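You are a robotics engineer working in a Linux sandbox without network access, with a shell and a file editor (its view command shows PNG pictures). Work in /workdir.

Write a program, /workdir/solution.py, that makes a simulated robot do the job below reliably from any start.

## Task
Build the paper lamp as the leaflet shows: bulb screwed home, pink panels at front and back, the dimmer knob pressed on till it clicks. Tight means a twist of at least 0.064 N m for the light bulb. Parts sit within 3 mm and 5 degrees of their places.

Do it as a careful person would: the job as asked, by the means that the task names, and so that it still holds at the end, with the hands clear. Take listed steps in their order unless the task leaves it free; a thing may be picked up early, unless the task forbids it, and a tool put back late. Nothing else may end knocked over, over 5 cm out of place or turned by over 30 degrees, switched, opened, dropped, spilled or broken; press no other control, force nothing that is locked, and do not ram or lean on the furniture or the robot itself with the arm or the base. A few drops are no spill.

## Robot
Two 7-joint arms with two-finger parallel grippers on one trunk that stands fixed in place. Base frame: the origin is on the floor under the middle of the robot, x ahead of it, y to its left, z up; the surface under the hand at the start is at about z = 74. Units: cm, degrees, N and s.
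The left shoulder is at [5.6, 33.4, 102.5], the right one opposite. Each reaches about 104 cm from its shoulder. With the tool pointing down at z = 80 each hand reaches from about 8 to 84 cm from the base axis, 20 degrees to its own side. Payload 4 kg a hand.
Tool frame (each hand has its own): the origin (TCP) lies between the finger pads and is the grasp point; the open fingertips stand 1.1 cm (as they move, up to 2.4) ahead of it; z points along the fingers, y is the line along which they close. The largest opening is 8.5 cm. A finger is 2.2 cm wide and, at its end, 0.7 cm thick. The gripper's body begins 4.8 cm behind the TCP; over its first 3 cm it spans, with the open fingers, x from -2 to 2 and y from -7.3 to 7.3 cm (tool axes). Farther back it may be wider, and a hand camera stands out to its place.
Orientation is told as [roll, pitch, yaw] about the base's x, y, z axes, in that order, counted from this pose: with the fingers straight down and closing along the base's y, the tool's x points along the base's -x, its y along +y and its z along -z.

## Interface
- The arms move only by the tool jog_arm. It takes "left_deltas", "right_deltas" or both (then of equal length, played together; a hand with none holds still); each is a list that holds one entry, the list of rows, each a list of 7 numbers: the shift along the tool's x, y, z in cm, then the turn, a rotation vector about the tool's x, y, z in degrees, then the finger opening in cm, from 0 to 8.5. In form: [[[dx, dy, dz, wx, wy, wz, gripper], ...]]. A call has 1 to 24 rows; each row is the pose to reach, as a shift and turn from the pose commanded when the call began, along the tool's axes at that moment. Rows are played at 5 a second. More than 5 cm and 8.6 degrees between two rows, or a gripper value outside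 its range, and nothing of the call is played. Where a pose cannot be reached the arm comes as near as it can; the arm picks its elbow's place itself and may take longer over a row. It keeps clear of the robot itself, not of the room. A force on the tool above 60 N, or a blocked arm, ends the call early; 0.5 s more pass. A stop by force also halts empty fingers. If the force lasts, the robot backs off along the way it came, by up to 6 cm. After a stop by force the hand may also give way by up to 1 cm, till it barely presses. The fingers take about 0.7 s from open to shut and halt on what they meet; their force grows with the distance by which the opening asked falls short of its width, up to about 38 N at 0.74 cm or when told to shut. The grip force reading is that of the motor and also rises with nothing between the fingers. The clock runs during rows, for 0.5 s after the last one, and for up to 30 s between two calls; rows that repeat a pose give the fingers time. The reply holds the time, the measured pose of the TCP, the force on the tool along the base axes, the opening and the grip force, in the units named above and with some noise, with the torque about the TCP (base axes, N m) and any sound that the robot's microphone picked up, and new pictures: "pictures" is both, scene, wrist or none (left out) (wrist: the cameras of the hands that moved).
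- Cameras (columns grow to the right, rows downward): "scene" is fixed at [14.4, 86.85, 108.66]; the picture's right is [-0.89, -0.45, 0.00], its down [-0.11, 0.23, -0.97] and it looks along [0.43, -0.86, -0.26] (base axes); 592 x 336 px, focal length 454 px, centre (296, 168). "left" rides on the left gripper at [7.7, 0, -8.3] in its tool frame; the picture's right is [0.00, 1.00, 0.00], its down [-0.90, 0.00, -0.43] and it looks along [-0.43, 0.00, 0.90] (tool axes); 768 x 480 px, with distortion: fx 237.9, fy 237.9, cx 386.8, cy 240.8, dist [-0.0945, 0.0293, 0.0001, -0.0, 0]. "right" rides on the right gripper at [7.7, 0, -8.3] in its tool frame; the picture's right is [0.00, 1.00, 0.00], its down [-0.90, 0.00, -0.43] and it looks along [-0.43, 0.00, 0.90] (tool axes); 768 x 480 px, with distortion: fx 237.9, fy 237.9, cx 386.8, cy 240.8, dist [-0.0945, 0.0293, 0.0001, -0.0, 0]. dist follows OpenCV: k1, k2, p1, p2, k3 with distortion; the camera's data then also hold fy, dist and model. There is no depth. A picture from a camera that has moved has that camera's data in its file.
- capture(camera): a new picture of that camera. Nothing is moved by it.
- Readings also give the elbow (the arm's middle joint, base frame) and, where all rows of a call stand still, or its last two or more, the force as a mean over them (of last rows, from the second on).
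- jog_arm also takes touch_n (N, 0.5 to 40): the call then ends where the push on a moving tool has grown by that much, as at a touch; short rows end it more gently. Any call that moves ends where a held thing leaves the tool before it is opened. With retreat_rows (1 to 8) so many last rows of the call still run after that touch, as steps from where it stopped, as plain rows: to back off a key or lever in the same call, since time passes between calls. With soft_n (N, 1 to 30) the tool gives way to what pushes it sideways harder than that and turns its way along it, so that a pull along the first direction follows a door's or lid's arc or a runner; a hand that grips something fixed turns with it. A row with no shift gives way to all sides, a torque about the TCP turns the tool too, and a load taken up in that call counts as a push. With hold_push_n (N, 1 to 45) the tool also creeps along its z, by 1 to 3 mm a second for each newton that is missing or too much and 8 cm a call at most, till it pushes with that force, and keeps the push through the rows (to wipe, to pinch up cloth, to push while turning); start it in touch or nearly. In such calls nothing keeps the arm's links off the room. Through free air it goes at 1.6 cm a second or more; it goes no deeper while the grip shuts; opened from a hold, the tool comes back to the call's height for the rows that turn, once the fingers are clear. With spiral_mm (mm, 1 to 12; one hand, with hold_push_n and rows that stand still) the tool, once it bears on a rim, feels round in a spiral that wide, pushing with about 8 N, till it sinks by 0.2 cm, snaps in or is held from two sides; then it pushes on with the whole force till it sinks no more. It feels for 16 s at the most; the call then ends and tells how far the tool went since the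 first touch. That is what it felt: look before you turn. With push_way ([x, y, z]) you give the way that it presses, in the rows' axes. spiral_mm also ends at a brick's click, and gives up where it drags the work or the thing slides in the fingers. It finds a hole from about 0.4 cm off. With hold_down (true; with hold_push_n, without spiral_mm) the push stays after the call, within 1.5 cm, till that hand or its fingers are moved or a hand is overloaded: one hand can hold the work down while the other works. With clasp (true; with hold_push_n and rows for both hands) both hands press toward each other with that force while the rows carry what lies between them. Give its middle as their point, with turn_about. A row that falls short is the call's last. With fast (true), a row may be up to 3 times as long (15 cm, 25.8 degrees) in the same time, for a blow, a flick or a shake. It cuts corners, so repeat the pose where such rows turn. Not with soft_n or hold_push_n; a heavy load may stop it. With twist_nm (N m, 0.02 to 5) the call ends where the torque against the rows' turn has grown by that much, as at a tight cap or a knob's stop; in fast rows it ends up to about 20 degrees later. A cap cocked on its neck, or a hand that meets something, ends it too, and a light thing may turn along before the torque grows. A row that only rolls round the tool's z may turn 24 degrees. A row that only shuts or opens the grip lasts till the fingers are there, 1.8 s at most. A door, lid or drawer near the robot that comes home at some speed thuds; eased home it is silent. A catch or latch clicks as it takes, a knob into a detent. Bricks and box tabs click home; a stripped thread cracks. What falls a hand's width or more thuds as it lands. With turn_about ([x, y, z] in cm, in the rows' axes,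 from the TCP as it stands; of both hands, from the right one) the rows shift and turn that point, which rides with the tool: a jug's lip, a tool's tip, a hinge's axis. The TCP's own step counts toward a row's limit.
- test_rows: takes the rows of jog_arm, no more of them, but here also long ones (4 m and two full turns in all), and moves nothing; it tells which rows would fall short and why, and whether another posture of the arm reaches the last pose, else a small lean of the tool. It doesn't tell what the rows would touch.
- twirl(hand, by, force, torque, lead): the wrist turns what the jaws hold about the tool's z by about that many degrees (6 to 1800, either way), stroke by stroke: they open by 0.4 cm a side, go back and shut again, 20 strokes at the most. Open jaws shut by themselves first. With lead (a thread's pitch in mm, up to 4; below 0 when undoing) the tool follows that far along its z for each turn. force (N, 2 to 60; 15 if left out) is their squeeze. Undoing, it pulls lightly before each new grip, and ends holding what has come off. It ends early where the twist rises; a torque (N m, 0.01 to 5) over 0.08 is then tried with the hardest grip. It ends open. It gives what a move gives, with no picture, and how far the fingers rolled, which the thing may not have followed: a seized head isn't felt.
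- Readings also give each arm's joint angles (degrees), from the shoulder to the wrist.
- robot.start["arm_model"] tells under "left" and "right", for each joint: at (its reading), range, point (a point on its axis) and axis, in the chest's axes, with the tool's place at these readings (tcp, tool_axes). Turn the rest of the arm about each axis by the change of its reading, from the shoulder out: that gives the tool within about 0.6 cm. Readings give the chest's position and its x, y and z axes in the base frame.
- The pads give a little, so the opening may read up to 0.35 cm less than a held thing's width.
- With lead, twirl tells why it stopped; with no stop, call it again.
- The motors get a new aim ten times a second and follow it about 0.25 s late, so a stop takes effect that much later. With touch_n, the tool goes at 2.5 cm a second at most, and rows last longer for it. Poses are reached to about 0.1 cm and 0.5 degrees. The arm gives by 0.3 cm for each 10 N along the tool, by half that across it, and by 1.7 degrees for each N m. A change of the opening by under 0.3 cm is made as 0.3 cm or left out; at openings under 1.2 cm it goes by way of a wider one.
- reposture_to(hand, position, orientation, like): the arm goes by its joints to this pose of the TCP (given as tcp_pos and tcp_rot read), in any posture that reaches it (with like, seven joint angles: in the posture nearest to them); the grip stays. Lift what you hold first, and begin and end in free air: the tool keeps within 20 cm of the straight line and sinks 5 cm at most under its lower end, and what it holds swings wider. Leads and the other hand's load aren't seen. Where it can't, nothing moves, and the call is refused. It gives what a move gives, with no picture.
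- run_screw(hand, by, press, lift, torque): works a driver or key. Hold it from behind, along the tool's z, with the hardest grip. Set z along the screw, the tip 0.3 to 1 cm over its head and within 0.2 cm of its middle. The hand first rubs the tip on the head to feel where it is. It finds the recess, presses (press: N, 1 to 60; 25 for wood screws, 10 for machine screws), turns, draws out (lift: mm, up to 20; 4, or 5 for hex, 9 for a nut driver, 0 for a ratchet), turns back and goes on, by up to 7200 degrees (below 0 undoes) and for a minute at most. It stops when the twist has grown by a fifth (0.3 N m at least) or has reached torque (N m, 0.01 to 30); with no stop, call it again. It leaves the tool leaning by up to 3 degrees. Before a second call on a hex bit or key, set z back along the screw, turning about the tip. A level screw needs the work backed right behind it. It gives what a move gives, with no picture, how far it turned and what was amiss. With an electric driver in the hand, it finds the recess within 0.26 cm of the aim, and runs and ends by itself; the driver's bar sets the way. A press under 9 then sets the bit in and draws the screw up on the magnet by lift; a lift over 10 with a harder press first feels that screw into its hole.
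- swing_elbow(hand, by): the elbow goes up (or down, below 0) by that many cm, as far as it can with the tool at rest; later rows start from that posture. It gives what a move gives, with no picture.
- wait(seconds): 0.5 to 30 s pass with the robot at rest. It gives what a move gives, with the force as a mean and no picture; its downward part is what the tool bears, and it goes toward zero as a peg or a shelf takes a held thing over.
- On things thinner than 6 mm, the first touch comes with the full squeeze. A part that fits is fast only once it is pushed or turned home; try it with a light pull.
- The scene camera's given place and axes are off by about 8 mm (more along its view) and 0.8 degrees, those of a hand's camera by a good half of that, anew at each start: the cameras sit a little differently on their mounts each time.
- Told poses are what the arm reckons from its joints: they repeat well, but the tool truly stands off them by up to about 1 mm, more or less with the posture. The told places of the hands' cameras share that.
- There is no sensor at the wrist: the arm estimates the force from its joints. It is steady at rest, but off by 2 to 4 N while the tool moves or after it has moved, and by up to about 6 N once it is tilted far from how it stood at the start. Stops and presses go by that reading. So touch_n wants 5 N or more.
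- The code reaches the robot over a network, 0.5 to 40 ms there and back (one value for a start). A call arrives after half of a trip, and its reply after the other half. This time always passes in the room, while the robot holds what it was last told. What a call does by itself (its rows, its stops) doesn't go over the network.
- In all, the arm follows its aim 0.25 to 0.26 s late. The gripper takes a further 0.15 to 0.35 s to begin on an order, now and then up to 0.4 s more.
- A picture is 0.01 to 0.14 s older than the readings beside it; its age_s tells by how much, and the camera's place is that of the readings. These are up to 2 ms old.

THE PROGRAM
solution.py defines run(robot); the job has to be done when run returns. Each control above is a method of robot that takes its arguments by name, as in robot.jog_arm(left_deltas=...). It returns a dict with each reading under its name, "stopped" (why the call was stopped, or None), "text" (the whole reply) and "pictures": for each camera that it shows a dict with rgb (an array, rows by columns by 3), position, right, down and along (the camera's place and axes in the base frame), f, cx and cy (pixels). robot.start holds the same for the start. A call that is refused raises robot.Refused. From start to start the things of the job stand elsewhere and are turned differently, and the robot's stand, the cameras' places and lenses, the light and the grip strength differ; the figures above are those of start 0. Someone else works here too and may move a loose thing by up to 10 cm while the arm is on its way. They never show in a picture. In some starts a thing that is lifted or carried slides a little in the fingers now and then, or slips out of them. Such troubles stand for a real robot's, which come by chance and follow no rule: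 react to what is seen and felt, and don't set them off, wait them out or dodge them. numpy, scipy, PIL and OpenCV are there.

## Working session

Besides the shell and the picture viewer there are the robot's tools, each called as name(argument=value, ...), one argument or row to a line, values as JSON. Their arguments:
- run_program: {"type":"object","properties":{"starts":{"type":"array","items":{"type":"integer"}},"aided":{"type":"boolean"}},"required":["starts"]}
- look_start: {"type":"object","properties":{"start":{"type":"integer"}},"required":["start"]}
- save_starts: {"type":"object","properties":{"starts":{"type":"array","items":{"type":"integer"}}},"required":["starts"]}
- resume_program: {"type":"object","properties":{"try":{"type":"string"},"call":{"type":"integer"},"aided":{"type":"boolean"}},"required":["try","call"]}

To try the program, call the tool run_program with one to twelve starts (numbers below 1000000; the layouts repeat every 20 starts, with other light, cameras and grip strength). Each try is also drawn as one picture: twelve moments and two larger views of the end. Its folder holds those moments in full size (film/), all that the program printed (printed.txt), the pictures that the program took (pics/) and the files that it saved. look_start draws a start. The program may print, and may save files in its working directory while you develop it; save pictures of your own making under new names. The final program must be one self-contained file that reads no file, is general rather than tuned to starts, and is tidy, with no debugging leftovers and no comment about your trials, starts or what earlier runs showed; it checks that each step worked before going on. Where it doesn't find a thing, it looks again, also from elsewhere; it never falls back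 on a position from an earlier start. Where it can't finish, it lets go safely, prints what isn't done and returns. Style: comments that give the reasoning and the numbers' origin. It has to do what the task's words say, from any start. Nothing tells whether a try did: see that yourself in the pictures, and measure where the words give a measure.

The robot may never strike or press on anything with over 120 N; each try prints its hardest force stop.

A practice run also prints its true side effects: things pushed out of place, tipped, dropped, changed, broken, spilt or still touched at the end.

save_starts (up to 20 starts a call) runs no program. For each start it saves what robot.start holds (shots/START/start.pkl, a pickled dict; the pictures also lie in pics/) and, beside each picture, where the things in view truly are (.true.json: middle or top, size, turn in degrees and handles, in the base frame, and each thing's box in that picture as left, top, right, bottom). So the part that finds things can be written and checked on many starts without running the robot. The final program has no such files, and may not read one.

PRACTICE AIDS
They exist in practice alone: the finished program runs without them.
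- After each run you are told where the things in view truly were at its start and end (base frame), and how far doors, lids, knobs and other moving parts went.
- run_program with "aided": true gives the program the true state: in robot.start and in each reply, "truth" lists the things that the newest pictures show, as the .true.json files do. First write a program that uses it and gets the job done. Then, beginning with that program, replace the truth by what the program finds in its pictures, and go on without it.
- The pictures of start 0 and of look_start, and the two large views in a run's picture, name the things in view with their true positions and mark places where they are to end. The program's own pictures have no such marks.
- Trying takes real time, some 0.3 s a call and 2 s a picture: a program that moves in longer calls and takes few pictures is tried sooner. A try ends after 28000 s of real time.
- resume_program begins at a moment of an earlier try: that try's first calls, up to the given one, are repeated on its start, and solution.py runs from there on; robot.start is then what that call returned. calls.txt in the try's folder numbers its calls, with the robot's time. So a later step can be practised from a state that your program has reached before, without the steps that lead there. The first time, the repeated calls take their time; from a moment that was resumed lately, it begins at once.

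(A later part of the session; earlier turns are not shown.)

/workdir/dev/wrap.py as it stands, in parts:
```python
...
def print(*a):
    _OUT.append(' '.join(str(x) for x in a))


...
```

```bash
cd /workdir && sed -n 1,330p src/f_job.py
```

```text
# ------------------------------------------------------------------------------- handling

APPROACH = 7.0      # a grasp is come at straight down from this far above
LIFT = 3.5          # takes a part out of its slot, the deepest of which is 2 cm
HOVER = 2.5         # the first look at a part over its seat is from this far above the entry
# Where to try next if a part does not go in; its clearance is about 0.1 cm.
PECKS = [(0, 0), (0, 0)] + [(radius * np.cos(angle), radius * np.sin(angle))
                            for radius, first in ((0.11, 0), (0.15, 45), (0.24, 0), (0.3, 45))
                            for angle in np.radians(first + np.array([0, 180, 90, 270]))]


class Kind:
    """How one kind of part is handled.

    width, opening, squeeze: what the gripper reads on it, opens to, and is asked to shut to.
    entry: how far above its seat it meets the mouth. turns: the turns of the seat that are alike.
    grasps: poses of the tool in the part's frame; makeshifts: more of them, less safe or less
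    handy. play: how far it may be off in the fingers, along and about the tool's axes; flat pads
    leave it only the plane between them.
    """

    def __init__(self, shape, width, opening, squeeze, entry, turns, grasps, makeshifts=(),
                 play=(0.5, 0.05, 0.5, 0.5, 6, 0.5)):
        self.shape, self.width, self.opening, self.squeeze = shape, width, opening, squeeze
        self.entry, self.turns, self.play = entry, range(0, 360, turns), play
        self.grasps = [(grasp, 0) for grasp in grasps] + [(grasp, 3) for grasp in makeshifts]

    def is_gripped(self, opening):
        return (self.width + self.squeeze) / 2 < opening < self.width + 0.35


def grasps_at(point, ahead, spin, pitches):
    """Grasps that have a point of the part on the tool's axis, `ahead` of the TCP."""
    return [turn(z=angle) @ tool_pose(point, pitch=pitch) @ shift(z=-ahead)
            for angle in range(0, 360, spin) for pitch in pitches]


def tip_grasps(y, height, width, spin, pitches):
    """Grasps whose fingertips, 2.2 cm wide, reach down to a height and no farther."""
    return [grasp for pitch in pitches for grasp in grasps_at(
        (0, y, height + 1.1 * abs(np.sin(np.radians(pitch)))), fingertip(width), spin, [pitch])]


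# The glass gets about 20 N, the rest the full grip. A lying bulb is taken at a slant, so that
# the hand is at a slant too, and not level, when the bulb is upright.
BULBS = Kind(BULB, 3.4, 4.8, 3.1, 0.9, 30,
             grasps_at((0, 0, 0), 1.25, 45, (0, 30, -30, -38, -48, 53, 63, 78, -78)),
             grasps_at((0, 0, 0), 1.8, 180, (63, 78, 90, -63, -78, -90)),
             (0.4, 0.05, 0.4, 5, 8, 5))
KNOBS = Kind(KNOB, 2.55, 4.2, 0, 0.85, 45, tip_grasps(0, 0.3, 2.55, 30, [0]))
POSTS = Kind(POST, 2.0, 3.3, 0, TENON, 90, grasps_at((0, 0, 13.3), 0, 90, (0, -12, -25, -38)))
PANELS = Kind(PANEL, 0.4, 2.8, 0, POST_BODY, 180,
              grasps_at((0, 0, 12.6), 0, 180, (15, 0, -12, -25, -38)))
FRAMES = Kind(FRAME, 2.6, 4.6, 0, TENON, 90,
              [grasp for y in (-5.3, 5.3) for grasp in tip_grasps(y, 0.2, 2.6, 90, (0, -10, -20))],
              play=(0.5, 0.05, 0.5, 2, 6, 0.5))
LIDS = Kind(LID, 2.16, 4.2, 0, LID_LIP, 90, tip_grasps(0, 0.7, 2.2, 30, (0, -15, -30)),
            play=(0.3, 0.05, 0.3, 2, 6, 6))


class Part(Thing):
    def __init__(self, name, kind, local=None, carrier=None):
        super().__init__(name, kind.shape, local, carrier)
        self.kind = kind


class Transfer:
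    """Takes one part to a seat. That is given in the frame of `base`, or else is a place on the
    table."""

    def __init__(self, bench, part, seat, base=None):
        self.bench, self.part, self.kind = bench, part, part.kind
        self.place = Thing("seat", part.shape, seat, base)
        self.hand = self.grasp = self.origin = None
        # A panel has to pass between the tenons before it meets the grooves.
        self.hover = self.kind.entry + HOVER + (TENON - 1 if self.kind is PANELS else 0)
        self.turns = self.kind.turns if base else [0]

    def over_seat(self, height, offset=(0, 0)):
        """The tool's pose that has the held part this high over its seat."""
        return shift(*offset, height) @ self.place.pose @ inv(self.part.local)

    def effort(self, hand, pose, rise):
        """What speaks against coming down to a pose from `rise` above: strain and crowding."""
        strain = max(hand.strain(pose), hand.strain(raised(pose, rise)))
        if strain == np.inf:
            return strain
        way = [raised(pose, height) for height in np.linspace(0, rise, 5)]
        gaps = np.minimum(hand.gaps(way, self.kind.opening, [self.part]),
                          hand.gaps([pose], self.kind.width, [self.part]))
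        return strain + 3 * np.maximum(0, 1.2 - gaps[1:]).sum() if gaps.min() > 0.05 else np.inf

    def options(self):
        """The hands, grasps and turns of the seat that might do, the easiest first."""
        options = []
        for hand, (grasp, risk) in itertools.product(self.bench.hands, self.kind.grasps):
            taking = risk + self.effort(hand, self.part.pose @ grasp, APPROACH)
            for angle in self.turns if taking < np.inf else ():
                put = self.place.pose @ turn(z=angle) @ grasp
                # The other hand looks from its side, and sees best along the closing direction.
                setting = self.effort(hand, put, self.hover) + 1.5 * put[0, 1] ** 2
                if setting < np.inf:
                    options.append((taking + setting, hand, grasp, angle))
        return sorted(options, key=lambda option: option[0])

    def plan(self, limit=np.inf):
        """Chooses the easiest option whose whole way is clear and within the arm's reach, and
        tells whether there is one with an effort under the limit."""
        for effort, hand, grasp, angle in self.options()[:40]:
            if effort > limit:
                break
            take, put = self.part.pose @ grasp, self.place.pose @ turn(z=angle) @ grasp
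            there = hand.route(hand.swing, raised(take, APPROACH), self.kind.opening)
            onward = hand.route(hand.swing_at(raised(take, LIFT)), raised(put, self.hover),
                                self.kind.width, (self.part, inv(grasp)))
            if there is not None and onward is not None:
                if hand.has_room([*there, take, take, *onward, put, put]):
                    self.hand, self.grasp = hand, grasp
                    self.place.local = self.place.local @ turn(z=angle)
                    print("  plan", round(effort, 1), hand.name, hand.swing_at(take), hand.wrist_angles(take), hand.swing_at(put), hand.wrist_angles(put))
                    return True
        return False

    def look_at_part(self):
        """Measures the part again from near, since it may have been moved. Posts and panels are
        measured by what they stand in, which shows better from above."""
        part, things = self.part, self.bench.things
        seen = part.carrier if self.kind in (POSTS, PANELS) and part.carrier else part
        spread = (0.5, 0.5, 0.1, 4, 4, 0) if part.carrier and seen is part else ON_TABLE
        before = seen.pose
        support = fit([self.hand.look()], seen, things, spread, shift(*before[:3, 3]))
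        print("  near", round(support, 2), to_six(inv(before) @ seen.pose))
        if support < 0.45 or norm((seen.pose - before)[:3, 3]) > 1.5:
            seen.pose = before
            raise Setback(f"the {seen.name} is not where it was")

    def pick(self):
        hand, part = self.hand, self.part
        hand.grip(self.kind.opening)
        if not hand.travel(raised(part.pose @ self.grasp, APPROACH)):
            raise Setback(f"the hand did not get to the {part.name}")
        for high, low in ((APPROACH, 3.5), (3.5, 0)):
            self.look_at_part()
            goal = part.pose @ self.grasp
            hand.line(raised(goal, high))
            if not hand.lower(high - low, 0.5, 8):
                raise Setback(f"the hand met something over the {part.name}")
        hand.settle(goal, 0.1)
        hand.grip(self.kind.squeeze)
        if not self.kind.is_gripped(hand.reading("opening")):
            raise Setback(f"the fingers missed the {part.name}")
        self.origin = copy.copy(part)
        part.carrier, part.local, part.stands_true, hand.held = hand, inv(self.grasp), False, part
        hand.line(raised(hand.pose, LIFT), 0.7)

    def gauge(self):
        """Measures the lamp, and the part in the fingers, in the same two pictures."""
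        hand, part, things = self.hand, self.part, self.bench.things
        views = self.bench.view_lamp(hand)
        held, best = part.local, (-1.0, None)
        # If the part has slid in the fingers, the fit needs a start nearer to it.
        slides = itertools.product((0, -1, 1), (0, 1, 2, -1), (0, -12, 12))
        for x, z, angle in slides:
            part.local = shift(x, 0, z) @ turn(y=angle) @ held
            support = fit(views, part, things, self.kind.play, hand.pose)
            best = max(best, (support, part.local), key=lambda entry: entry[0])
            if support > 0.65:
                break
        part.local = best[1] if best[0] > 0.35 else held
        print("  gauge", round(best[0], 2), to_six(part.local @ inv(held)), "off", to_six(inv(self.place.pose) @ part.pose))

    def height(self):
        return self.part.pose[2, 3] - self.place.pose[2, 3]

    def insert(self):
        """Brings the part over its seat and lowers it. Where it lands on the rim instead, it is
        lifted and tried a little aside: sliding it would drag the lamp along."""
        hand, entry = self.hand, self.kind.entry
        if not hand.travel(self.over_seat(self.hover)):
            raise Setback(f"the hand did not get to the lamp with the {self.part.name}")
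        sights = [self.bench.watch(hand, self.part, [self.over_seat(0)])]
        self.gauge()
        seated = self.over_seat(0)
        if 180 - lean(seated) > MOST_TILT + 6 or hand.gaps([seated], None, [self.part]).min() < -0.3:
            raise Setback(f"the {self.part.name} has slid too far in the fingers")
        hand.line(self.over_seat(self.hover))
        for count, offset in enumerate(PECKS):
            if count < 2 or count % 4 == 2:
                hand.lower(self.height() - entry - 0.5, 0.3, 6)
                # The bulb's globe hides its cap from the hand's own camera, so that it takes
                # two views from the side to tell how it leans.
                if count > 1 or count == 0 and self.kind is BULBS:
                    sights.append(self.bench.watch(hand, self.part, [self.over_seat(0)], sights[-1]))
                self.gauge()
            hand.settle(self.over_seat(entry + 0.5, offset), point=self.part.local[:3, 3])
            print("  peck", np.round(offset, 2), to_six(inv(self.place.pose) @ self.part.pose), hand.reading("force"))
            if self.sink():
                return
            hand.line(raised(hand.pose, entry + 0.6 - self.height()), 1.0)
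        raise Setback(f"the {self.part.name} does not go into its seat")

    def sink(self):
        """Lowers the part, slowly at the mouth and at the bottom, and tells whether it is in.
        Joint friction can pass for a touch, so only one that comes twice counts."""
        entry = self.kind.entry
        stages = ((entry - 0.6, 0.15), (1.0, 0.5), (-0.3, 0.2)) if entry > 2 else ((-0.3, 0.15),)
        for level, step in stages:
            while not self.hand.lower(self.height() - level, step, 6):
                stuck = self.height()
                print("    touch at", round(stuck, 2), self.hand.reading("force"))
                if stuck < 0.25:
                    return True
                if not self.hand.lower(0.6, 0.15, 8) and self.height() > stuck - 0.2:
                    print("    again at", round(self.height(), 2), self.hand.reading("force"))
                    return self.height() < 0.3
        return True

    def release(self):
        self.hand.let_loose()
        self.hand.grip(self.kind.opening)
        self.hand.line(raised(self.hand.pose, APPROACH), 1.5)

    def check(self):
        """Measures the part where it has come to rest, against the task's 3 mm and 5 degrees and
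        half that again for the measuring. The bulb may still lean, as it stands loose."""
        part, bench = self.part, self.bench
        slack = 2.5 if self.kind is BULBS else 1.0
        for again in (False, True):
            part.carrier, part.local = bench.plinth, self.place.local
            if again:
                bench.watch(self.hand, part, [], self.hand.other.pose[:3, 2])
            support = fit(bench.view_lamp(self.hand), part, bench.things, (0.3, 0.3, 0.4, 2, 2, 2))
            off = to_six(inv(self.place.local) @ part.local) / slack
            print("  check", round(support, 2), off * slack)
            if support > 0.3 and norm(off[:3]) < 0.45 and norm(off[3:]) < 5:
                part.local, part.stands_true = self.place.local, self.kind in (POSTS, FRAMES)
                return
        raise Setback(f"the {part.name} does not sit right")

    def set_down(self, pose):
        """Lowers the held part to a pose until it touches, and lets go. If there is no way
        there, it goes down where it is."""
        hand = self.hand
        if hand.travel(raised(pose, LIFT) @ inv(self.part.local)):
            hand.lower(LIFT + 0.3, 0.2, 5)
        else:
            hand.lower(hand.pose[2, 3] - self.bench.table, 0.3, 5)
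        self.release()

    def back_off(self):
        """Leaves the hand empty and clear; a part that it holds goes back where it was."""
        hand = self.hand
        if hand and hand.held:
            hand.line(raised(hand.pose, 1.0))
            self.set_down(self.origin.pose)
        elif hand:
            hand.grip(self.kind.opening)
            hand.line(raised(hand.pose, 4.0), 1.5)


# ------------------------------------------------------------------------------------ job

# Where the left hand looks from (x, y, pitch), the right one opposite; 104 cm clears the kit.
LOOKOUTS = ((40, 36, 0), (60, 28, -10), (42, 16, 0), (56, 44, -15), (60, 15, -20), (32, 26, 10))
# Views of the socket for calibration (toward the shoulder, up, tilt, twist). Twists and
# distances that differ tell the camera's place from the plinth's. The low one keeps the whole
# hand over the plinth, so it is safe before anything else is known.
CALIBRATION = ((7, 21, 22, 140), (7, 21, 22, 70), (6, 21, 35, 0), (0, 9, 8, 0))
BULB_LOOSE, BULB_HOME = 5.55, 4.75      # the globe's middle over the plinth


class Bench:
    """The robot, and what is known of the things on the table."""

    def __init__(self, robot):
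        self.robot, self.state, self.heard = robot, robot.start, ""
        self.table, self.things, self.views = TABLE_Z, [], []
        self.hands = [Hand(self, "left"), Hand(self, "right")]
        self.plinth = Thing("plinth", PLINTH)
        self.holder, self.rack = Thing("post holder", HOLDER), Thing("panel rack", RACK)
        self.posts = [Part("post", POSTS, shift(x), self.holder) for x in HOLDER_SLOTS]
        self.panels = [Part("panel", PANELS, shift(x, 0, -RACK_DEPTH) @ turn(z=90), self.rack)
                       for x in RACK_SLOTS]
        self.frame, self.lid = Part("top frame", FRAMES), Part("lid", LIDS)
        self.bulb, self.knob = Part("bulb", BULBS), Part("knob", KNOBS)

    def do(self, control, **arguments):
        self.state = getattr(self.robot, control)(**arguments)
        lines = self.state["text"].splitlines()
        self.heard += "".join(line for line in lines if line.startswith("heard"))
        return self.state

    def look_from(self, lookout):
        x, y, pitch = lookout
        for hand in self.hands:
            if not hand.held and hand.travel(tool_pose((x, y * hand.side, 104), pitch=pitch), False):
                self.views = self.views[-5:] + [hand.look()]

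    def search(self, thing, found):
        """Looks from one place after another until `found` says that the views show the thing."""
        for lookout in LOOKOUTS:
            if self.views and found():
                return
            self.look_from(lookout)
        if not found():
            raise Unfinished(f"the {thing.name} is nowhere to be seen")

    def find(self, thing, riders=(), spread=ON_TABLE):
        known = self.things + [t for t in (thing, *riders) if t not in self.things]
        self.search(thing, lambda: (thing is self.bulb and self.bulb_in_holder(known))
                    or locate(thing, self.views, self.table, known, spread))
        self.things = known
        print("found", thing.name, to_six(thing.pose))

    def bulb_in_holder(self, things):
        before = self.bulb.carrier, self.bulb.local
        self.bulb.carrier, self.bulb.local = self.holder, shift(BULB_SLOT, 0, 2.95)
        views = best_views(self.views, self.bulb, things)
        globe = carry(self.bulb.pose, list(itertools.product((-0.7, 0.7), repeat=3)))
        others = [thing for thing in things if thing is not self.bulb]
        if min(view.share("white", globe, others)[0] for view in views) > 0.6:
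            if fit(views, self.bulb, things, (0.3, 0.3, 0.2, 3, 3, 0)) > FOUND:
                return True
        self.bulb.carrier, self.bulb.local = before
        return False

    def calibrate(self, hand):
        """Finds where the hand's camera truly sits, and tells whether the views agree on it."""
        socket = self.plinth.pose[:3, 3]
        back = unit((hand.shoulder - socket) * (1, 1, 0))
```

```bash
cd /workdir && sed -n 330,620p src/f_job.py
```

```text
        back = unit((hand.shoulder - socket) * (1, 1, 0))
        views = []
        for aside, height, tilt, twist in CALIBRATION:
            hand.line(from_swing(np.r_[socket + aside * back + height * UP,
                                       tilt * np.cross(UP, back)[:2], twist * hand.side]))
            views.append(hand.look())
        hand.line(raised(hand.pose, 14))
        hand.travel(hand.home)
        mount, plinth = hand.mount, self.plinth.pose

        def place(x):
            hand.mount = mount @ to_pose(x[:6])
            self.plinth.pose = plinth @ shift(*x[6:9]) @ turn(z=x[9])
            for view in views:
                view.pose = view.tool @ hand.mount

        support = align([(view, self.plinth) for view in views], place,
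                        (0.5, 0.5, 1, 0.6, 0.6, 0.6, 1, 1, 0.2, 2), (16, 10, 6, 3, 2, 2), [])
        print("calibrated", hand.name, round(support, 2), to_six(inv(mount) @ hand.mount), to_six(self.plinth.pose))
        if support < 0.8:
            place(np.zeros(10))
        return views if support >= 0.8 else None

    def survey(self):
        """Calibrates the cameras and finds everything, the large things first."""
        for hand in self.hands[::-1]:
            hand.take_working_posture()
        to_do, views = list(self.hands), []
        for _ in range(3):
            self.views = []
            self.find(self.plinth, spread=(1.5, 1.5, 0.5, 1, 1, 6))
            self.plinth.pose = levelled(self.plinth.pose)
            self.plinth.local[2, 3] = self.table + PLINTH_THICK
            while to_do and (taken := self.calibrate(to_do[0])):
                views.append(taken[2])
                to_do.pop(0)
            if not to_do:
                break
        else:
            raise Unfinished("the pictures of the plinth do not agree")
        self.table, self.views = self.plinth.pose[2, 3] - PLINTH_THICK, views
        for lookout in LOOKOUTS[:2]:
            self.look_from(lookout)
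        leaflet = Thing("leaflet", LEAFLET)     # only in the way, so it need not be found
        if locate(leaflet, self.views, self.table, self.things + [leaflet]):
            self.things.append(leaflet)
        for post in self.posts:
            post.stands_true = True
        self.find(self.holder, self.posts)
        self.find(self.rack, self.panels)
        self.sort_panels()
        for part in (self.frame, self.lid, self.bulb, self.knob):
            self.find(part)

    def sort_panels(self):
        """Puts the two white panels before the two pink ones. In the rack they hide each other,
        so it may take views from more sides."""
        for _ in range(3):
            shares = {panel: pinkness(panel, self.views, self.things) for panel in self.panels}
            self.panels.sort(key=shares.get)
            print("pink", np.array(list(shares.values())))
            if shares[self.panels[2]] - shares[self.panels[1]] > 0.35:
                for panel, colour in zip(self.panels, ("white", "white", "pink", "pink")):
                    panel.name = f"{colour} panel"
                return
            self.look_around(self.rack.pose[:3, 3])
            confirm(self.rack, self.views, self.things)
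        raise Unfinished("the panels' colours cannot be told apart")

    def look_around(self, point):
        """New views of a spot from five sides and from above. The hands stay over 20 cm from
        the table, since something there is not where it is taken to be."""
        self.views = []
        target = np.r_[point[:2], self.table + 5]
        for azimuth, tilt in ((90, 40), (135, 35), (180, 42), (180, 5), (225, 35), (270, 40)):
            options = [(hand, hand.aiming(target, azimuth, tilt, distance, twist))
                       for hand in self.hands for distance in (34, 39) for twist in range(0, 360, 45)]
            options.sort(key=lambda option: option[0].strain(option[1]))
            for hand, pose in options:
                if hand.strain(pose) < 5 and hand.gaps([pose]).min() > 3 and hand.travel(pose):
                    hand.grip(8.5)
                    self.views.append(hand.look())
                    break

    def watch(self, hand, part, poses, taken=(0, 0, 0)):
        """Sends the other hand to where its camera sees the part and the lamp well, clear of the
        poses that the hand will take. It looks along the fingers' closing direction, since a part
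        can only slip across that, and not along a direction already `taken`. Gives the direction."""
        watcher, target = hand.other, part.pose[:3, 3]
        watcher.grip(8.5)
        options = []
        for aim in itertools.product(range(60, 301, 20), (35, 50, 62), (25, 33), range(0, 360, 60)):
            pose = watcher.aiming(target, *aim)
            strain = watcher.strain(pose)
            if (strain < 3.5 and hand.gap_to_other([hand.pose, *poses], pose) > 5
                    and watcher.gaps([pose]).min() > 2.5):
                view = watcher.imagine(pose, [hand.body(), watcher.body(pose)])
                options.append((0.4 * strain + aim[2] / 10 + 4 * (taken @ pose[:3, 2]) ** 2
                                - 2.5 * (hand.pose[:3, 1] @ pose[:3, 2]) ** 2
                                - 5 * view.in_sight(part, self.things)
                                - 2 * view.in_sight(self.plinth, self.things), pose))
        for _, pose in sorted(options, key=lambda option: option[0])[:15]:
            if watcher.travel(pose, push=False):
                break
        else:
            print("  no viewpoint", len(options))
        return watcher.pose[:3, 2]

    def view_lamp(self, hand):
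        """Two new views, with the lamp placed by the hand's own and the other hung on the lamp."""
        own, side = hand.look(), hand.other.look()
        before = self.plinth.pose = levelled(self.plinth.pose)
        support = fit([own], self.plinth, self.things, (0.5, 0.5, 0.1, 0.2, 0.2, 1))
        if support < 0.4:
            self.plinth.pose = before
            raise Setback("the plinth is not where it was")
        other = anchor(side, self.plinth, self.things)
        print("  lamp", round(support, 2), round(other, 2), to_six(self.plinth.pose), to_six(inv(self.plinth.pose) @ side.pose @ inv(side.tool @ hand.other.mount) @ self.plinth.pose))
        return [own, side] if other > 0.4 else [own]

    def take_stock(self, part, origin):
        """After a setback: finds the part, and whatever stands about it, in new pictures."""
        self.things.remove(part)
        self.look_around(part.pose[:3, 3])
        self.things.append(part)
        for thing in (self.plinth, self.holder, self.rack):
            if not confirm(thing, self.views, self.things):
                print("  not confirmed", thing.name)
                locate(thing, self.views, self.table, self.things)
        for place in filter(None, (copy.copy(part), origin)):
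            part.carrier, part.local = place.carrier, place.local
            if confirm(part, self.views, self.things, (0.3, 0.3, 0.2, 2, 2, 2) if part.carrier else ON_TABLE):
                print("  confirmed", to_six(part.pose))
                return
        if part.shape not in RESTS:
            raise Unfinished(f"the {part.name} is lost")
        self.find(part)

    def lay_out(self, part, seat):
        """Moves a part that lies badly to a free place, turned so that it is easy to take to its
        seat. Gives the transfer there, planned, or None."""
        others = [thing for thing in self.things if thing is not part]
        lying = shift(*-carry(part.pose, part.shape.middle)[:2]) @ part.pose

        def crowding(spot):
            middle = np.r_[spot, self.table + 1]
            room = min(thing.shape.gap(carry(inv(thing.pose), middle)) for thing in others)
            return norm(middle - self.plinth.pose[:3, 3]) / 10 - min(room, part.shape.radius + 7)

        spots = sorted(itertools.product(range(34, 60, 3), range(-42, 43, 3)), key=crowding)
        stand_in, places = copy.copy(part), []
        self.things = others
        for spot, angle in itertools.product((spots[0], spots[6]), range(0, 360, 45)):
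            stand_in.carrier, stand_in.local = None, shift(*spot) @ turn(z=angle) @ lying
            for onward in Transfer(self, stand_in, seat, self.plinth).options()[:1]:
                for there in Transfer(self, part, stand_in.pose).options()[:1]:
                    places.append((onward[0] + there[0] / 2, stand_in.pose))
        self.things = others + [part]
        for _, place in sorted(places, key=lambda entry: entry[0])[:4]:
            transfer = Transfer(self, part, place)
            if transfer.plan():
                return transfer
        return None

    def mount(self, part, seat):
        """Sets a part into its seat."""
        laid_out = part.kind is not BULBS or part.carrier
        for _ in range(5):
            print("==", part.name)
            transfer = Transfer(self, part, seat, self.plinth)
            try:
                if not transfer.plan(np.inf if laid_out else 5.5):
                    laid_out, transfer = True, self.lay_out(part, seat)
                    if transfer:
                        transfer.pick()
                        transfer.set_down(transfer.place.pose)
                        self.take_stock(part, None)
                    reason = f"neither hand has a clear way with the {part.name}"
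                    continue
                transfer.pick()
                transfer.insert()
                transfer.release()
                transfer.check()
                return
            except Setback as setback:
                reason = str(setback)
                print(f"Setback: {reason}.")
                transfer.back_off()
                self.take_stock(part, transfer.origin)
        raise Unfinished(reason)

    def go_over(self, part, height, level, opening):
        """Takes a hand, fingers down, to a height above a level over a part's seat, and measures
        the lamp from there. Gives the hand, and the tool's pose at that level."""
        def pose(yaw):
            return tool_pose(carry(self.plinth.pose, part.local[:3, 3]) + level * UP, yaw=yaw)

        def effort(option):
            hand, yaw = option
            room = hand.gaps([pose(yaw)], opening, [self.bulb, self.knob]).min()
            return hand.strain(pose(yaw)) + 3 * max(0, 2 - room) + norm(hand.swing - hand.swing_at(pose(yaw))) / 200

        for hand, yaw in sorted(itertools.product(self.hands, range(0, 360, 30)), key=effort)[:12]:
            hand.grip(opening)
            if hand.travel(raised(pose(yaw), height)):
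                self.watch(hand, part, [pose(yaw) @ turn(z=angle) for angle in range(0, 360, 45)])
                self.view_lamp(hand)
                hand.settle(raised(pose(yaw), height))
                return hand, pose(yaw)
        raise Setback(f"neither hand gets over the {part.name}")

    def screw_bulb(self):
        """Turns the bulb until it is tight, and measures that it has gone down its thread."""
        hand, goal = self.go_over(self.bulb, 5, 0.65, 5.5)
        if not hand.lower(5, 0.5, 8):
            hand.line(raised(hand.pose, 5), 1.5)
            raise Setback("the hand met something over the bulb")
        hand.settle(goal)
        # The thread takes about three turns of 2.6 mm. 0.08 N m is a quarter over the twist
        # asked for, and the most that the robot tries without its hardest grip on the glass.
        tight = any("twist" in (self.do("twirl", hand=hand.name, by=720, force=15, torque=0.08,
                                        lead=2.6)["stopped"] or "") for _ in range(3))
        hand.grip(5.5)
        hand.line(raised(hand.pose, 5), 1.5)
        self.bulb.local = shift(z=BULB_HOME)
        support = fit(self.view_lamp(hand), self.bulb, self.things, (0.2, 0.2, 0.5, 2, 2, 0))
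        height = self.bulb.local[2, 3]
        print("  bulb home", tight, round(support, 2), to_six(self.bulb.local))
        self.bulb.local = shift(z=np.clip(height, BULB_HOME, BULB_LOOSE))
        if not tight or support < 0.3 or height > BULB_HOME + 0.3:
            raise Setback("the bulb is not screwed home")

    def press_knob(self):
        """Pushes the knob down with the shut fingers until its click is heard."""
        hand, _ = self.go_over(self.knob, 1.5, KNOB_HIGH + fingertip(0), 0)
        hand.lower(2.2, 0.2, 6)
        # Each step adds about 4 N; the task names 45 N at most, and the arm stops at 60 N.
        for _ in range(20):
            if "snap" in self.heard or norm(hand.reading("force")) > 53:
                break
            hand.line(raised(hand.pose, -0.2))
        print("  press", hand.reading("force"), hand.pose[2, 3] - self.plinth.pose[2, 3], self.heard)
        hand.line(raised(hand.pose, 6), 1.0)
        if "snap" not in self.heard:
            raise Setback("the knob has not clicked")

    def persist(self, step):
        """Tries a step on the lamp up to three times, with a new look at the plinth in between."""
        for _ in range(3):
            try:
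                return step()
            except Setback as setback:
                reason = str(setback)
                print(f"Setback: {reason}.")
                self.look_around(self.plinth.pose[:3, 3])
                if not confirm(self.plinth, self.views, self.things):
                    self.find(self.plinth)
        raise Unfinished(reason)

    def build(self):
        self.survey()
        self.mount(self.bulb, shift(z=BULB_LOOSE))
        self.persist(self.screw_bulb)
        self.heard = ""
        self.mount(self.knob, shift(SHAFT_X, 0, 0.15))
        self.persist(self.press_knob)
        posts = sorted(self.posts, key=lambda post: norm((post.pose - self.plinth.pose)[:2, 3]))
        for post, (a, b) in zip(posts, CORNERS):
            self.mount(post, shift(a * POST_PITCH, b * POST_PITCH))
        seats = [shift(0, POST_PITCH), shift(0, -POST_PITCH),
                 shift(POST_PITCH) @ turn(z=90), shift(-POST_PITCH) @ turn(z=90)]
        for panel, seat in zip(self.panels, seats):
            self.mount(panel, seat)
        self.mount(self.frame, shift(z=POST_BODY))
        self.mount(self.lid, shift(z=POST_BODY + FRAME_THICK))


def run(robot):
    bench = Bench(robot)
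    try:
        bench.build()
        print("The lamp is built.")
    except Unfinished as reason:
        print(f"Not finished: {reason}.")
    for hand in bench.hands:
        hand.travel(hand.home)
```

```bash
cd /workdir && ls dev runs tmp && cat dev/wrap.py dev/mk.sh dev/lg.sh dev/ed.py dev/dbg.py dev/drop1.py dev/h1.py
```

```text
dev:
base.py
c1.py
cal0.pkl
dbg.py
drop1.py
ed.py
ex1.py
ex2.py
ex3.py
ex4.py
ex5.py
ex6.py
ex7.py
ex8.py
h1.py
k1.py
lg.sh
m1.py
m2.py
m3.py
m4.py
meas.py
mk.sh
mont.py
moved.py
t1.py
t2.py
t3.py
t4.py
t5.py
t6.py
t7.py
t8.py
t9.py
wrap.py

runs:
002_start10
003_start0
004_start0
005_start0
006_start0
007_start0
008_start0
009_start0
010_start0
011_start0
011_start8
012_start11
012_start13
012_start17
012_start19
012_start3
012_start6
013_start0
013_start3
013_start4
013_start8
014_start0
015_start21
015_start22
015_start25
015_start26
015_start27
015_start29
015_start30
015_start31
015_start35
015_start36
015_start37
015_start38
016_start42
016_start48
016_start49
016_start56
017_start100
017_start101
017_start103
017_start104
017_start106
017_start108
017_start110
017_start113

tmp:
a.png
b.png
e.py
h100.pkl
h101.pkl
h104.pkl
h108.pkl
l004.png
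l008.png
l011.png
l014.png
l018.png
l021.png
l025.png
l028.png
m_right_0.png
m_right_12.png
m_right_16.png
m_right_4.png
m_right_8.png
m_scene.png
p0.txt
p1.txt
p2.txt
q.py
sol_v1.py
src_v15


# ---- development logging (not part of the final file)
import pickle as _pickle, time as _time, traceback as _tb
np.set_printoptions(precision=2, suppress=True, linewidth=200)
_LOG = []
_OUT = []
_print = print


def print(*a):
    _OUT.append(' '.join(str(x) for x in a))


_run = run
_look = Hand.look
_B = []


def _logged_look(self):
    view = _look(self)
    b = self.bench
    _LOG.append(dict(arm=self.name, jpg=cv2.imencode('.png', view.rgb.astype(np.uint8))[1], lens=view.lens, tool=view.tool, mount=self.mount,
                     hands=[(h.pose, h.reading('opening')) for h in b.hands], t=b.state['time_s'], call=b.robot.n, truth=b.robot.truth,
                     things=[(t.name, [k for k, v in globals().items() if v is t.shape][0], t.pose, t.carrier.name if t.carrier else None) for t in b.things]))
    view.index = len(_LOG) - 1
    print('   look', view.index, self.name, 'call', b.robot.n, 't', b.state['time_s'], self.swing.round(1), 'q', np.round(self.reading('joint angles')).astype(int), self.wrist_angles(self.pose).round(), 'elbow', round(self.reading('elbow')[2]))
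    return view


Hand.look = _logged_look


class _Proxy:
    def __init__(self, robot):
        self.r, self.start, self.Refused, self.n, self.truth = robot, robot.start, robot.Refused, 0, None

    def __getattr__(self, name):
        def call(**k):
            try:
                o = getattr(self.r, name)(**k)
            except self.r.Refused as e:
                print('   REFUSED', name, str(e)[:300])
                raise
            finally:
                self.n += 1
            if o.get('truth'):
                self.truth = o['truth']
            if name == 'test_rows':
                if any('fall short' in x for x in o):
                    print('   short:', o['text'][:260])
            elif name != 'capture':
                extra = [l[:160] for l in o['text'].split('\n') if not l.startswith(('left_', 'right_', 'chest', 'time_s', 'truth', 'stops so far')) and l.strip() and 'joints allow' not in l]
                if extra:
                    print('   [%d %.0fs %s]' % (self.n, o['time_s'], name), extra)
                    if 'left the tool' in o['text']:
                        print('   AT', o['left_tcp_pos'], o['left_opening'], o['right_tcp_pos'], o['right_opening'])
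            return o
        return call


def run(robot):
    t0, c0 = _time.time(), _time.process_time()
    proxy = _Proxy(robot)
    try:
        _run(proxy)
    except Exception:
        print(_tb.format_exc())
    print('calls', proxy.n, 'pictures', len(_LOG), 'real', round(_time.time() - t0), 'cpu', round(_time.process_time() - c0))
    open('debug.txt', 'w').write('\n'.join(_OUT) + '\n')
    _print('\n'.join(l[:200] for l in [l for l in _OUT if l.startswith('Setback')] + _OUT[-2:]))
    _pickle.dump(_LOG, open('log.pkl', 'wb'))
#!/bin/bash
cd /workdir; cat src/[a-z]_*.py "$@" > solution.py; python3 -m py_compile solution.py && wc -l solution.py
#!/bin/bash
# compact log: lg.sh RUN_DIR [from-pattern]
sed -e 's/  */ /g' -e 's/\[ /[/g' -e 's/ \]/]/g' -e "s/stopped in row \([0-9]*\) ([a-z]* hand): the force on the tool changed by.*/touch \1/" /workdir/runs/$1/debug.txt | grep -v -e "touch [0-9]*$" -e "\['stops so far: [0-9]*'\]" | cut -c1-${W:-150}
def sub(f,a,b):
    f='/workdir/src/'+f if '/' not in f else f
    s=open(f).read(); assert s.count(a)==1,(f,s.count(a),a); open(f,'w').write(s.replace(a,b))
def between(f,a,z,b):
    f='/workdir/src/'+f if '/' not in f else f
    s=open(f).read(); assert s.count(a)==1,(f,s.count(a),a); i=s.index(a); j=s.index(z,i+1) if z else len(s); open(f,'w').write(s[:i]+b+s[j:])
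import sys,pickle,glob,os
src=''.join(open(f).read() for f in sorted(glob.glob('/workdir/src/[a-z]_*.py')))
exec(compile(src,'lib','exec'))
np.set_printoptions(precision=2,suppress=True,linewidth=200)
def loadlog(n): return pickle.load(open(sorted(glob.glob('/workdir/runs/%03d_*'%n))[0]+'/log.pkl','rb'))
MOUNT0={'right':to_pose([7.782,0.036,-8.304,-20.32,-19.898,88.581]),'left':to_pose([7.965,0.49,-8.278,-20.879,-19.613,88.282])}
def oldview(l):
    t=tool_pose(l['p'],*l['rot']);return View(l['pic'],t,MOUNT0[l['arm']],[Thing('hand',hand_shape(float(l['g'])),t)])
def draw(view,things,others=(),crop=None,zoom=2,hand=False,reach=2):
    im=cv2.resize(np.clip(255*(view.rgb[...,::-1]/255)**.8,0,255).astype(np.uint8),None,fx=zoom,fy=zoom,interpolation=cv2.INTER_CUBIC)
    allp=[]
    def dot(p,c):
        for q in p:
            if abs(q).max()<5000: cv2.circle(im,(int((q[0]+.5)*zoom*16-8),int((q[1]+.5)*zoom*16-8)),16,c,-1,cv2.LINE_AA,4)
    for t in things:
        placed=inv(view.pose)@t.pose
        pts,_,out,_,_=t.shape.edges(inv(placed)[:3,3]);oth=[o for o in list(others)+list(things) if o is not t]
        ok=view.shows(carry(t.pose,pts+.06*out),oth);p=view.pixels(carry(placed,pts[ok]));dot(p,(0,0,255));allp.append(p)
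        if reach: dot(view.match(t.shape,placed,reach,oth)[1],(0,255,255))
    if hand:
        for h in view.hands:
            for s in h.shape.solids:
                s2=Solid(s.corners,.15);P=carry(inv(view.pose)@h.pose,s2.points);dot(view.pixels(P[P[:,2]>1]),(255,255,0))
    if crop:
        p=np.vstack(allp);c=((p.min(0)+p.max(0))/2*zoom).astype(int) if len(p) else np.array([384,240])*zoom
        w,h=crop;x0=int(np.clip(c[0]-w//2,0,im.shape[1]-w));y0=int(np.clip(c[1]-h//2,0,im.shape[0]-h));im=im[y0:y0+h,x0:x0+w]
    return im[::-1,::-1].copy()
def sheet(ims,cols,f='/workdir/tmp/a.png'):
    ims=list(ims)
    while len(ims)%cols: ims.append(ims[0]*0)
    cv2.imwrite(f,np.vstack([np.hstack(ims[i:i+cols]) for i in range(0,len(ims),cols)]))
def load(name): return pickle.load(open(glob.glob('/workdir/runs/%s/log.pkl'%name)[0],'rb'))
def lview(l,mount=None):
    f,cx,cy,dist=l['lens']
    pic=dict(f=f,cx=cx,cy=cy,dist=dist,rgb=cv2.imdecode(l['jpg'],1))
    return View(pic,l['tool'],l['mount'] if mount is None else mount,[Thing('hand',hand_shape(min(8.5,g)),p) for p,g in l['hands']])
def lthings(l): return [Thing(n,globals()[s],p) for n,s,p,c in l["things"]]
def draw(view,things,others=(),crop=None,zoom=2,hand=False,reach=2,label=''):
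    im=cv2.resize(np.clip(255*(view.rgb[...,::-1]/255)**.8,0,255).astype(np.uint8),None,fx=zoom,fy=zoom,interpolation=cv2.INTER_CUBIC)
    allp=[np.zeros((0,2))]
    def dot(p,c):
        for q in p:
            if abs(q).max()<5000: cv2.circle(im,(int((q[0]+.5)*zoom*16-8),int((q[1]+.5)*zoom*16-8)),16 if zoom>1 else 8,c,-1,cv2.LINE_AA,4)
    for t in things:
        oth=list(others)+[x for x in things if x not in others]
        p=view.pixels(carry(inv(view.pose)@t.pose,view.expects(t,oth)[0]));dot(p,(0,0,255));allp.append(p)
        if reach:
            m=view.match(t,reach,oth);dot(m[1][m[3]],(0,255,255));dot(m[1][~m[3]],(255,128,0))
    if hand:
        for h in view.hands:
            for s in h.shape.solids:
                s2=Solid(s.corners,.15);P=carry(inv(view.pose)@h.pose,s2.points);dot(view.pixels(P[P[:,2]>1]),(255,255,0))
    if crop:
        p=np.vstack(allp);c=((p.min(0)+p.max(0))/2*zoom).astype(int) if len(p) else np.array([384,240])*zoom
        w,h=crop;x0=int(np.clip(c[0]-w//2,0,im.shape[1]-w));y0=int(np.clip(c[1]-h//2,0,im.shape[0]-h));im=im[y0:y0+h,x0:x0+w]
    im=im[::-1,::-1].copy()
    cv2.putText(im,str(label),(4,16),0,.55,(255,255,255),2);cv2.putText(im,str(label),(4,16),0,.55,(0,0,0),1)
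    return im
def topview(things,f='/workdir/tmp/a.png',extra=()):
    im=np.full((520,900,3),255,np.uint8)
    px=lambda P:np.c_[450-P[:,1]*8,520-(P[:,0]-22)*8].astype(np.int32)
    for t in things:
        for s in t.shape.solids: cv2.polylines(im,[cv2.convexHull(px(carry(t.pose,s.corners)))],True,(0,0,0))
    for P in extra:
        for x,y,z,r in P: cv2.circle(im,tuple(map(int,px(np.array([[x,y]]))[0])),int(r*8),(0,0,255))
    return im


# ---- experiment: let parts fall as they are lifted, and record where they end up
def _build(self):
    rng = np.random.default_rng(int(abs(self.robot.start['pictures']['left']['rgb'].astype(float).sum())) % 100000)
    self.survey()
    posts = list(rng.permutation(self.posts)[:2])
    panels = list(rng.permutation(self.panels)[:3])
    jobs = [(self.knob, shift(SHAFT_X, 0, .15)), (self.lid, shift(z=15.2)), (self.bulb, shift(z=5.55))]
    jobs += [(p, shift(0, POST_PITCH, 0)) for p in panels] + [(p, shift(5.2, 5.2)) for p in posts]
    for part, seat in jobs:
        print('==', part.name)
        t = Transfer(self, part, seat, self.plinth)
        if not t.plan():
            t = Transfer(self, part, part.pose)
            if not t.plan():
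                continue
        try:
            t.pick()
        except Setback as e:
            print('Setback', e)
            if t.hand.held is None:
                t.back_off()
                continue
        hand = t.hand
        path = hand.route(hand.swing, t.over_seat(t.hover), load=hand.load) or []
        path = (path + [raised(path[-1] if path else hand.pose, 2 * k) for k in (1, 2, 3)])[:5]
        rows = hand.rows(path)
        k = int(rng.integers(0, 2))
        for r in rows[hand.name + '_deltas'][0][k:]:
            r[6] = part.kind.width + 0.6
        hand.asked = part.kind.width + 0.6
        before = part.pose
        self.do('jog_arm', **rows)
        hand.let_loose()
        self.things.remove(part)
        print('DROP', part.name, k, to_six(t.origin.pose), 'hand', hand.swing, 'path', [to_six(p)[:3].round(0).tolist() for p in path])
        hand.grip(8.5)
        first = len(_LOG)
        self.look_around(before[:3, 3])
        _DROPS.append(dict(name=part.name, origin=t.origin.pose, at=before, first=first, last=len(_LOG), table=self.table))
        key = part.name.split()[-1]
        seen = {(x['name'], tuple(x['centre']), x['yaw'], x['tilt']) for l in _LOG[first:] for x in l['truth'] if key in x['name'] and 'holder' not in x['name']}
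        print('TRUTH', sorted(seen))
        _pickle.dump(_DROPS, open('drops.pkl', 'wb'))


_DROPS = []
Bench.build = _build
exec(open('/workdir/dev/dbg.py').read())
import time
SH={'post':POST,'panel':PANEL,'knob':KNOB,'lid':LID,'bulb':BULB}
for s in eval(sys.argv[1]):
    L=load(f'017_start{s}');D=pickle.load(open(f'runs/017_start{s}/drops.pkl','rb'));fallen=[];prev=[];ims=[]
    for k,d in enumerate(D):
        key=d['name'].split()[-1];ls=L[d['first']:d['last']]
        seen={(tuple(x['centre']),x['yaw'],x['tilt']) for l in ls for x in l['truth'] if key in x['name'] and 'holder' not in x['name']}
        V=[lview(l) for l in ls];T=lthings(ls[0])+fallen
        t=Thing(key,SH[key],d['origin']);t0=time.time()
        u=Thing(key,SH[key],d['origin']);lo=key!='panel' and locate(u,V,d['table'],T+[u]);r=hunt(t,V,d['at'][:3,3],d['table'],T+[t])
        c=carry(t.pose,t.shape.middle);x=min(seen,key=lambda x:norm(x[0]-c)) if seen else ((0,0,0),0,0)
        known=min([norm(carry(o.pose,o.shape.middle)-x[0]) for o in T if o.shape is t.shape]+[99])
        print(s,k,key,'%d sup %.2f score %.2f %.2f'%r,'err %.2f'%norm(x[0]-c),'tilt %.0f true %.0f'%(lean(t.pose),x[2]),'z %.1f'%x[0][2],'locate %.1f'%norm(carry(u.pose,u.shape.middle)-x[0]) if lo else '','KNOWN' if known<1 else '','%.0fs'%(time.time()-t0),flush=True)
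        if r[0]: fallen.append(t)
        elif lo: fallen.append(u)
        v=best_views(V,t,T)[-1];ims.append(draw(v,[t],T,crop=(320,320),zoom=2 if key in('knob','bulb','lid') else 1.5,label=f'{s} {k} {r[1]:.2f}'))
    pickle.dump(ims,open(f'tmp/h{s}.pkl','wb'))
```

```bash
cd /workdir && cp -r src tmp/src_v16 && grep -h "gauge" runs/01[2-6]_*/debug.txt | python3 -c "
import sys,re
import numpy as np
R=[]
for l in sys.stdin:
    m=re.findall(r'\[([^\]]*)\]',l)
    if len(m)<2: continue
    a=np.array(m[0].split(),float); s=float(l.split()[1]); R.append(np.r_[s,a])
R=np.array(R);print(len(R))
big=R[(np.abs(R[:,1:4]).max(1)>0.45)|(np.abs(R[:,4:]).max(1)>5)]
np.set_printoptions(precision=2,suppress=True);print(big)
print(np.percentile(R[:,0],[0,1,5,50]))
"; grep -l "left the tool" runs/*/debug.txt; grep -h -A3 "left the tool" runs/0{13,14,15,17}*/debug.txt | cut -c1-220 | head -40
```

```text
439
[[  0.75   0.05  -0.01   0.09   1.5    5.42  -6.97]
 [  0.64  -0.5   -0.04   0.08  -0.2    2.09   0.04]
 [  0.79   0.07  -0.03  -0.01   6.22  -2.16  -1.07]
 [  0.75   0.02  -0.     0.02  -0.3   -0.44  -5.21]
 [  0.66   0.54  -0.03  -0.18  -0.03  -2.34  -0.04]
 [  0.65  -0.49   0.01   0.15  -0.54  21.34   0.2 ]
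 [  0.65   0.19   0.01   0.15  -0.51 -11.14   0.8 ]
 [  0.76  -0.42  -0.01   0.05   0.67  14.45   0.95]
 [  0.83   0.81   0.     1.56  -0.2   -0.23  -0.35]
 [  0.86   0.07   0.     0.47  -0.1   -1.19  -0.25]
 [  0.61   0.64   0.05   0.12   0.06  -2.61  -0.39]
 [  0.53  -0.5    0.03  -0.06   0.14   3.07  -0.41]]
[0.5  0.57 0.64 0.83]
runs/013_start0/debug.txt
runs/015_start27/debug.txt
runs/017_start100/debug.txt
   [388 545s jog_arm] ['stopped in row 4 (right hand): the held thing left the tool; the commanded pose is now the measured one']
Setback: the pink panel slipped out of the fingers.
   look 88 left call 393 t 550.1 [ 40.   36.  104.   -0.1  -0.1  -0. ]
   look 89 right call 396 t 553.2 [ 40.  -36.  104.    0.2  -0.   -0.2]
--
   [533 722s jog_arm] ['stops so far: 1', 'stopped in row 4 (left hand): the held thing left the tool; the commanded pose is now the measured one']
   AT [45.57, 19.84, 94.19] 0.0 [39.81, -35.91, 104.11] 2.8
Setback: the top frame slipped out of the fingers.
   [534 724s jog_arm] ['stops so far: 1']
--
   [139 174s jog_arm] ['stopped in row 6 (left hand): the held thing left the tool; the commanded pose is now the measured one']
   AT [58.42, 12.82, 80.91] 3.12 [40.1, -36.05, 103.86] 8.48
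Setback the bulb slipped out of the fingers
== pink panelgrep: runs/014*/debug.txt: No such file or directory
```

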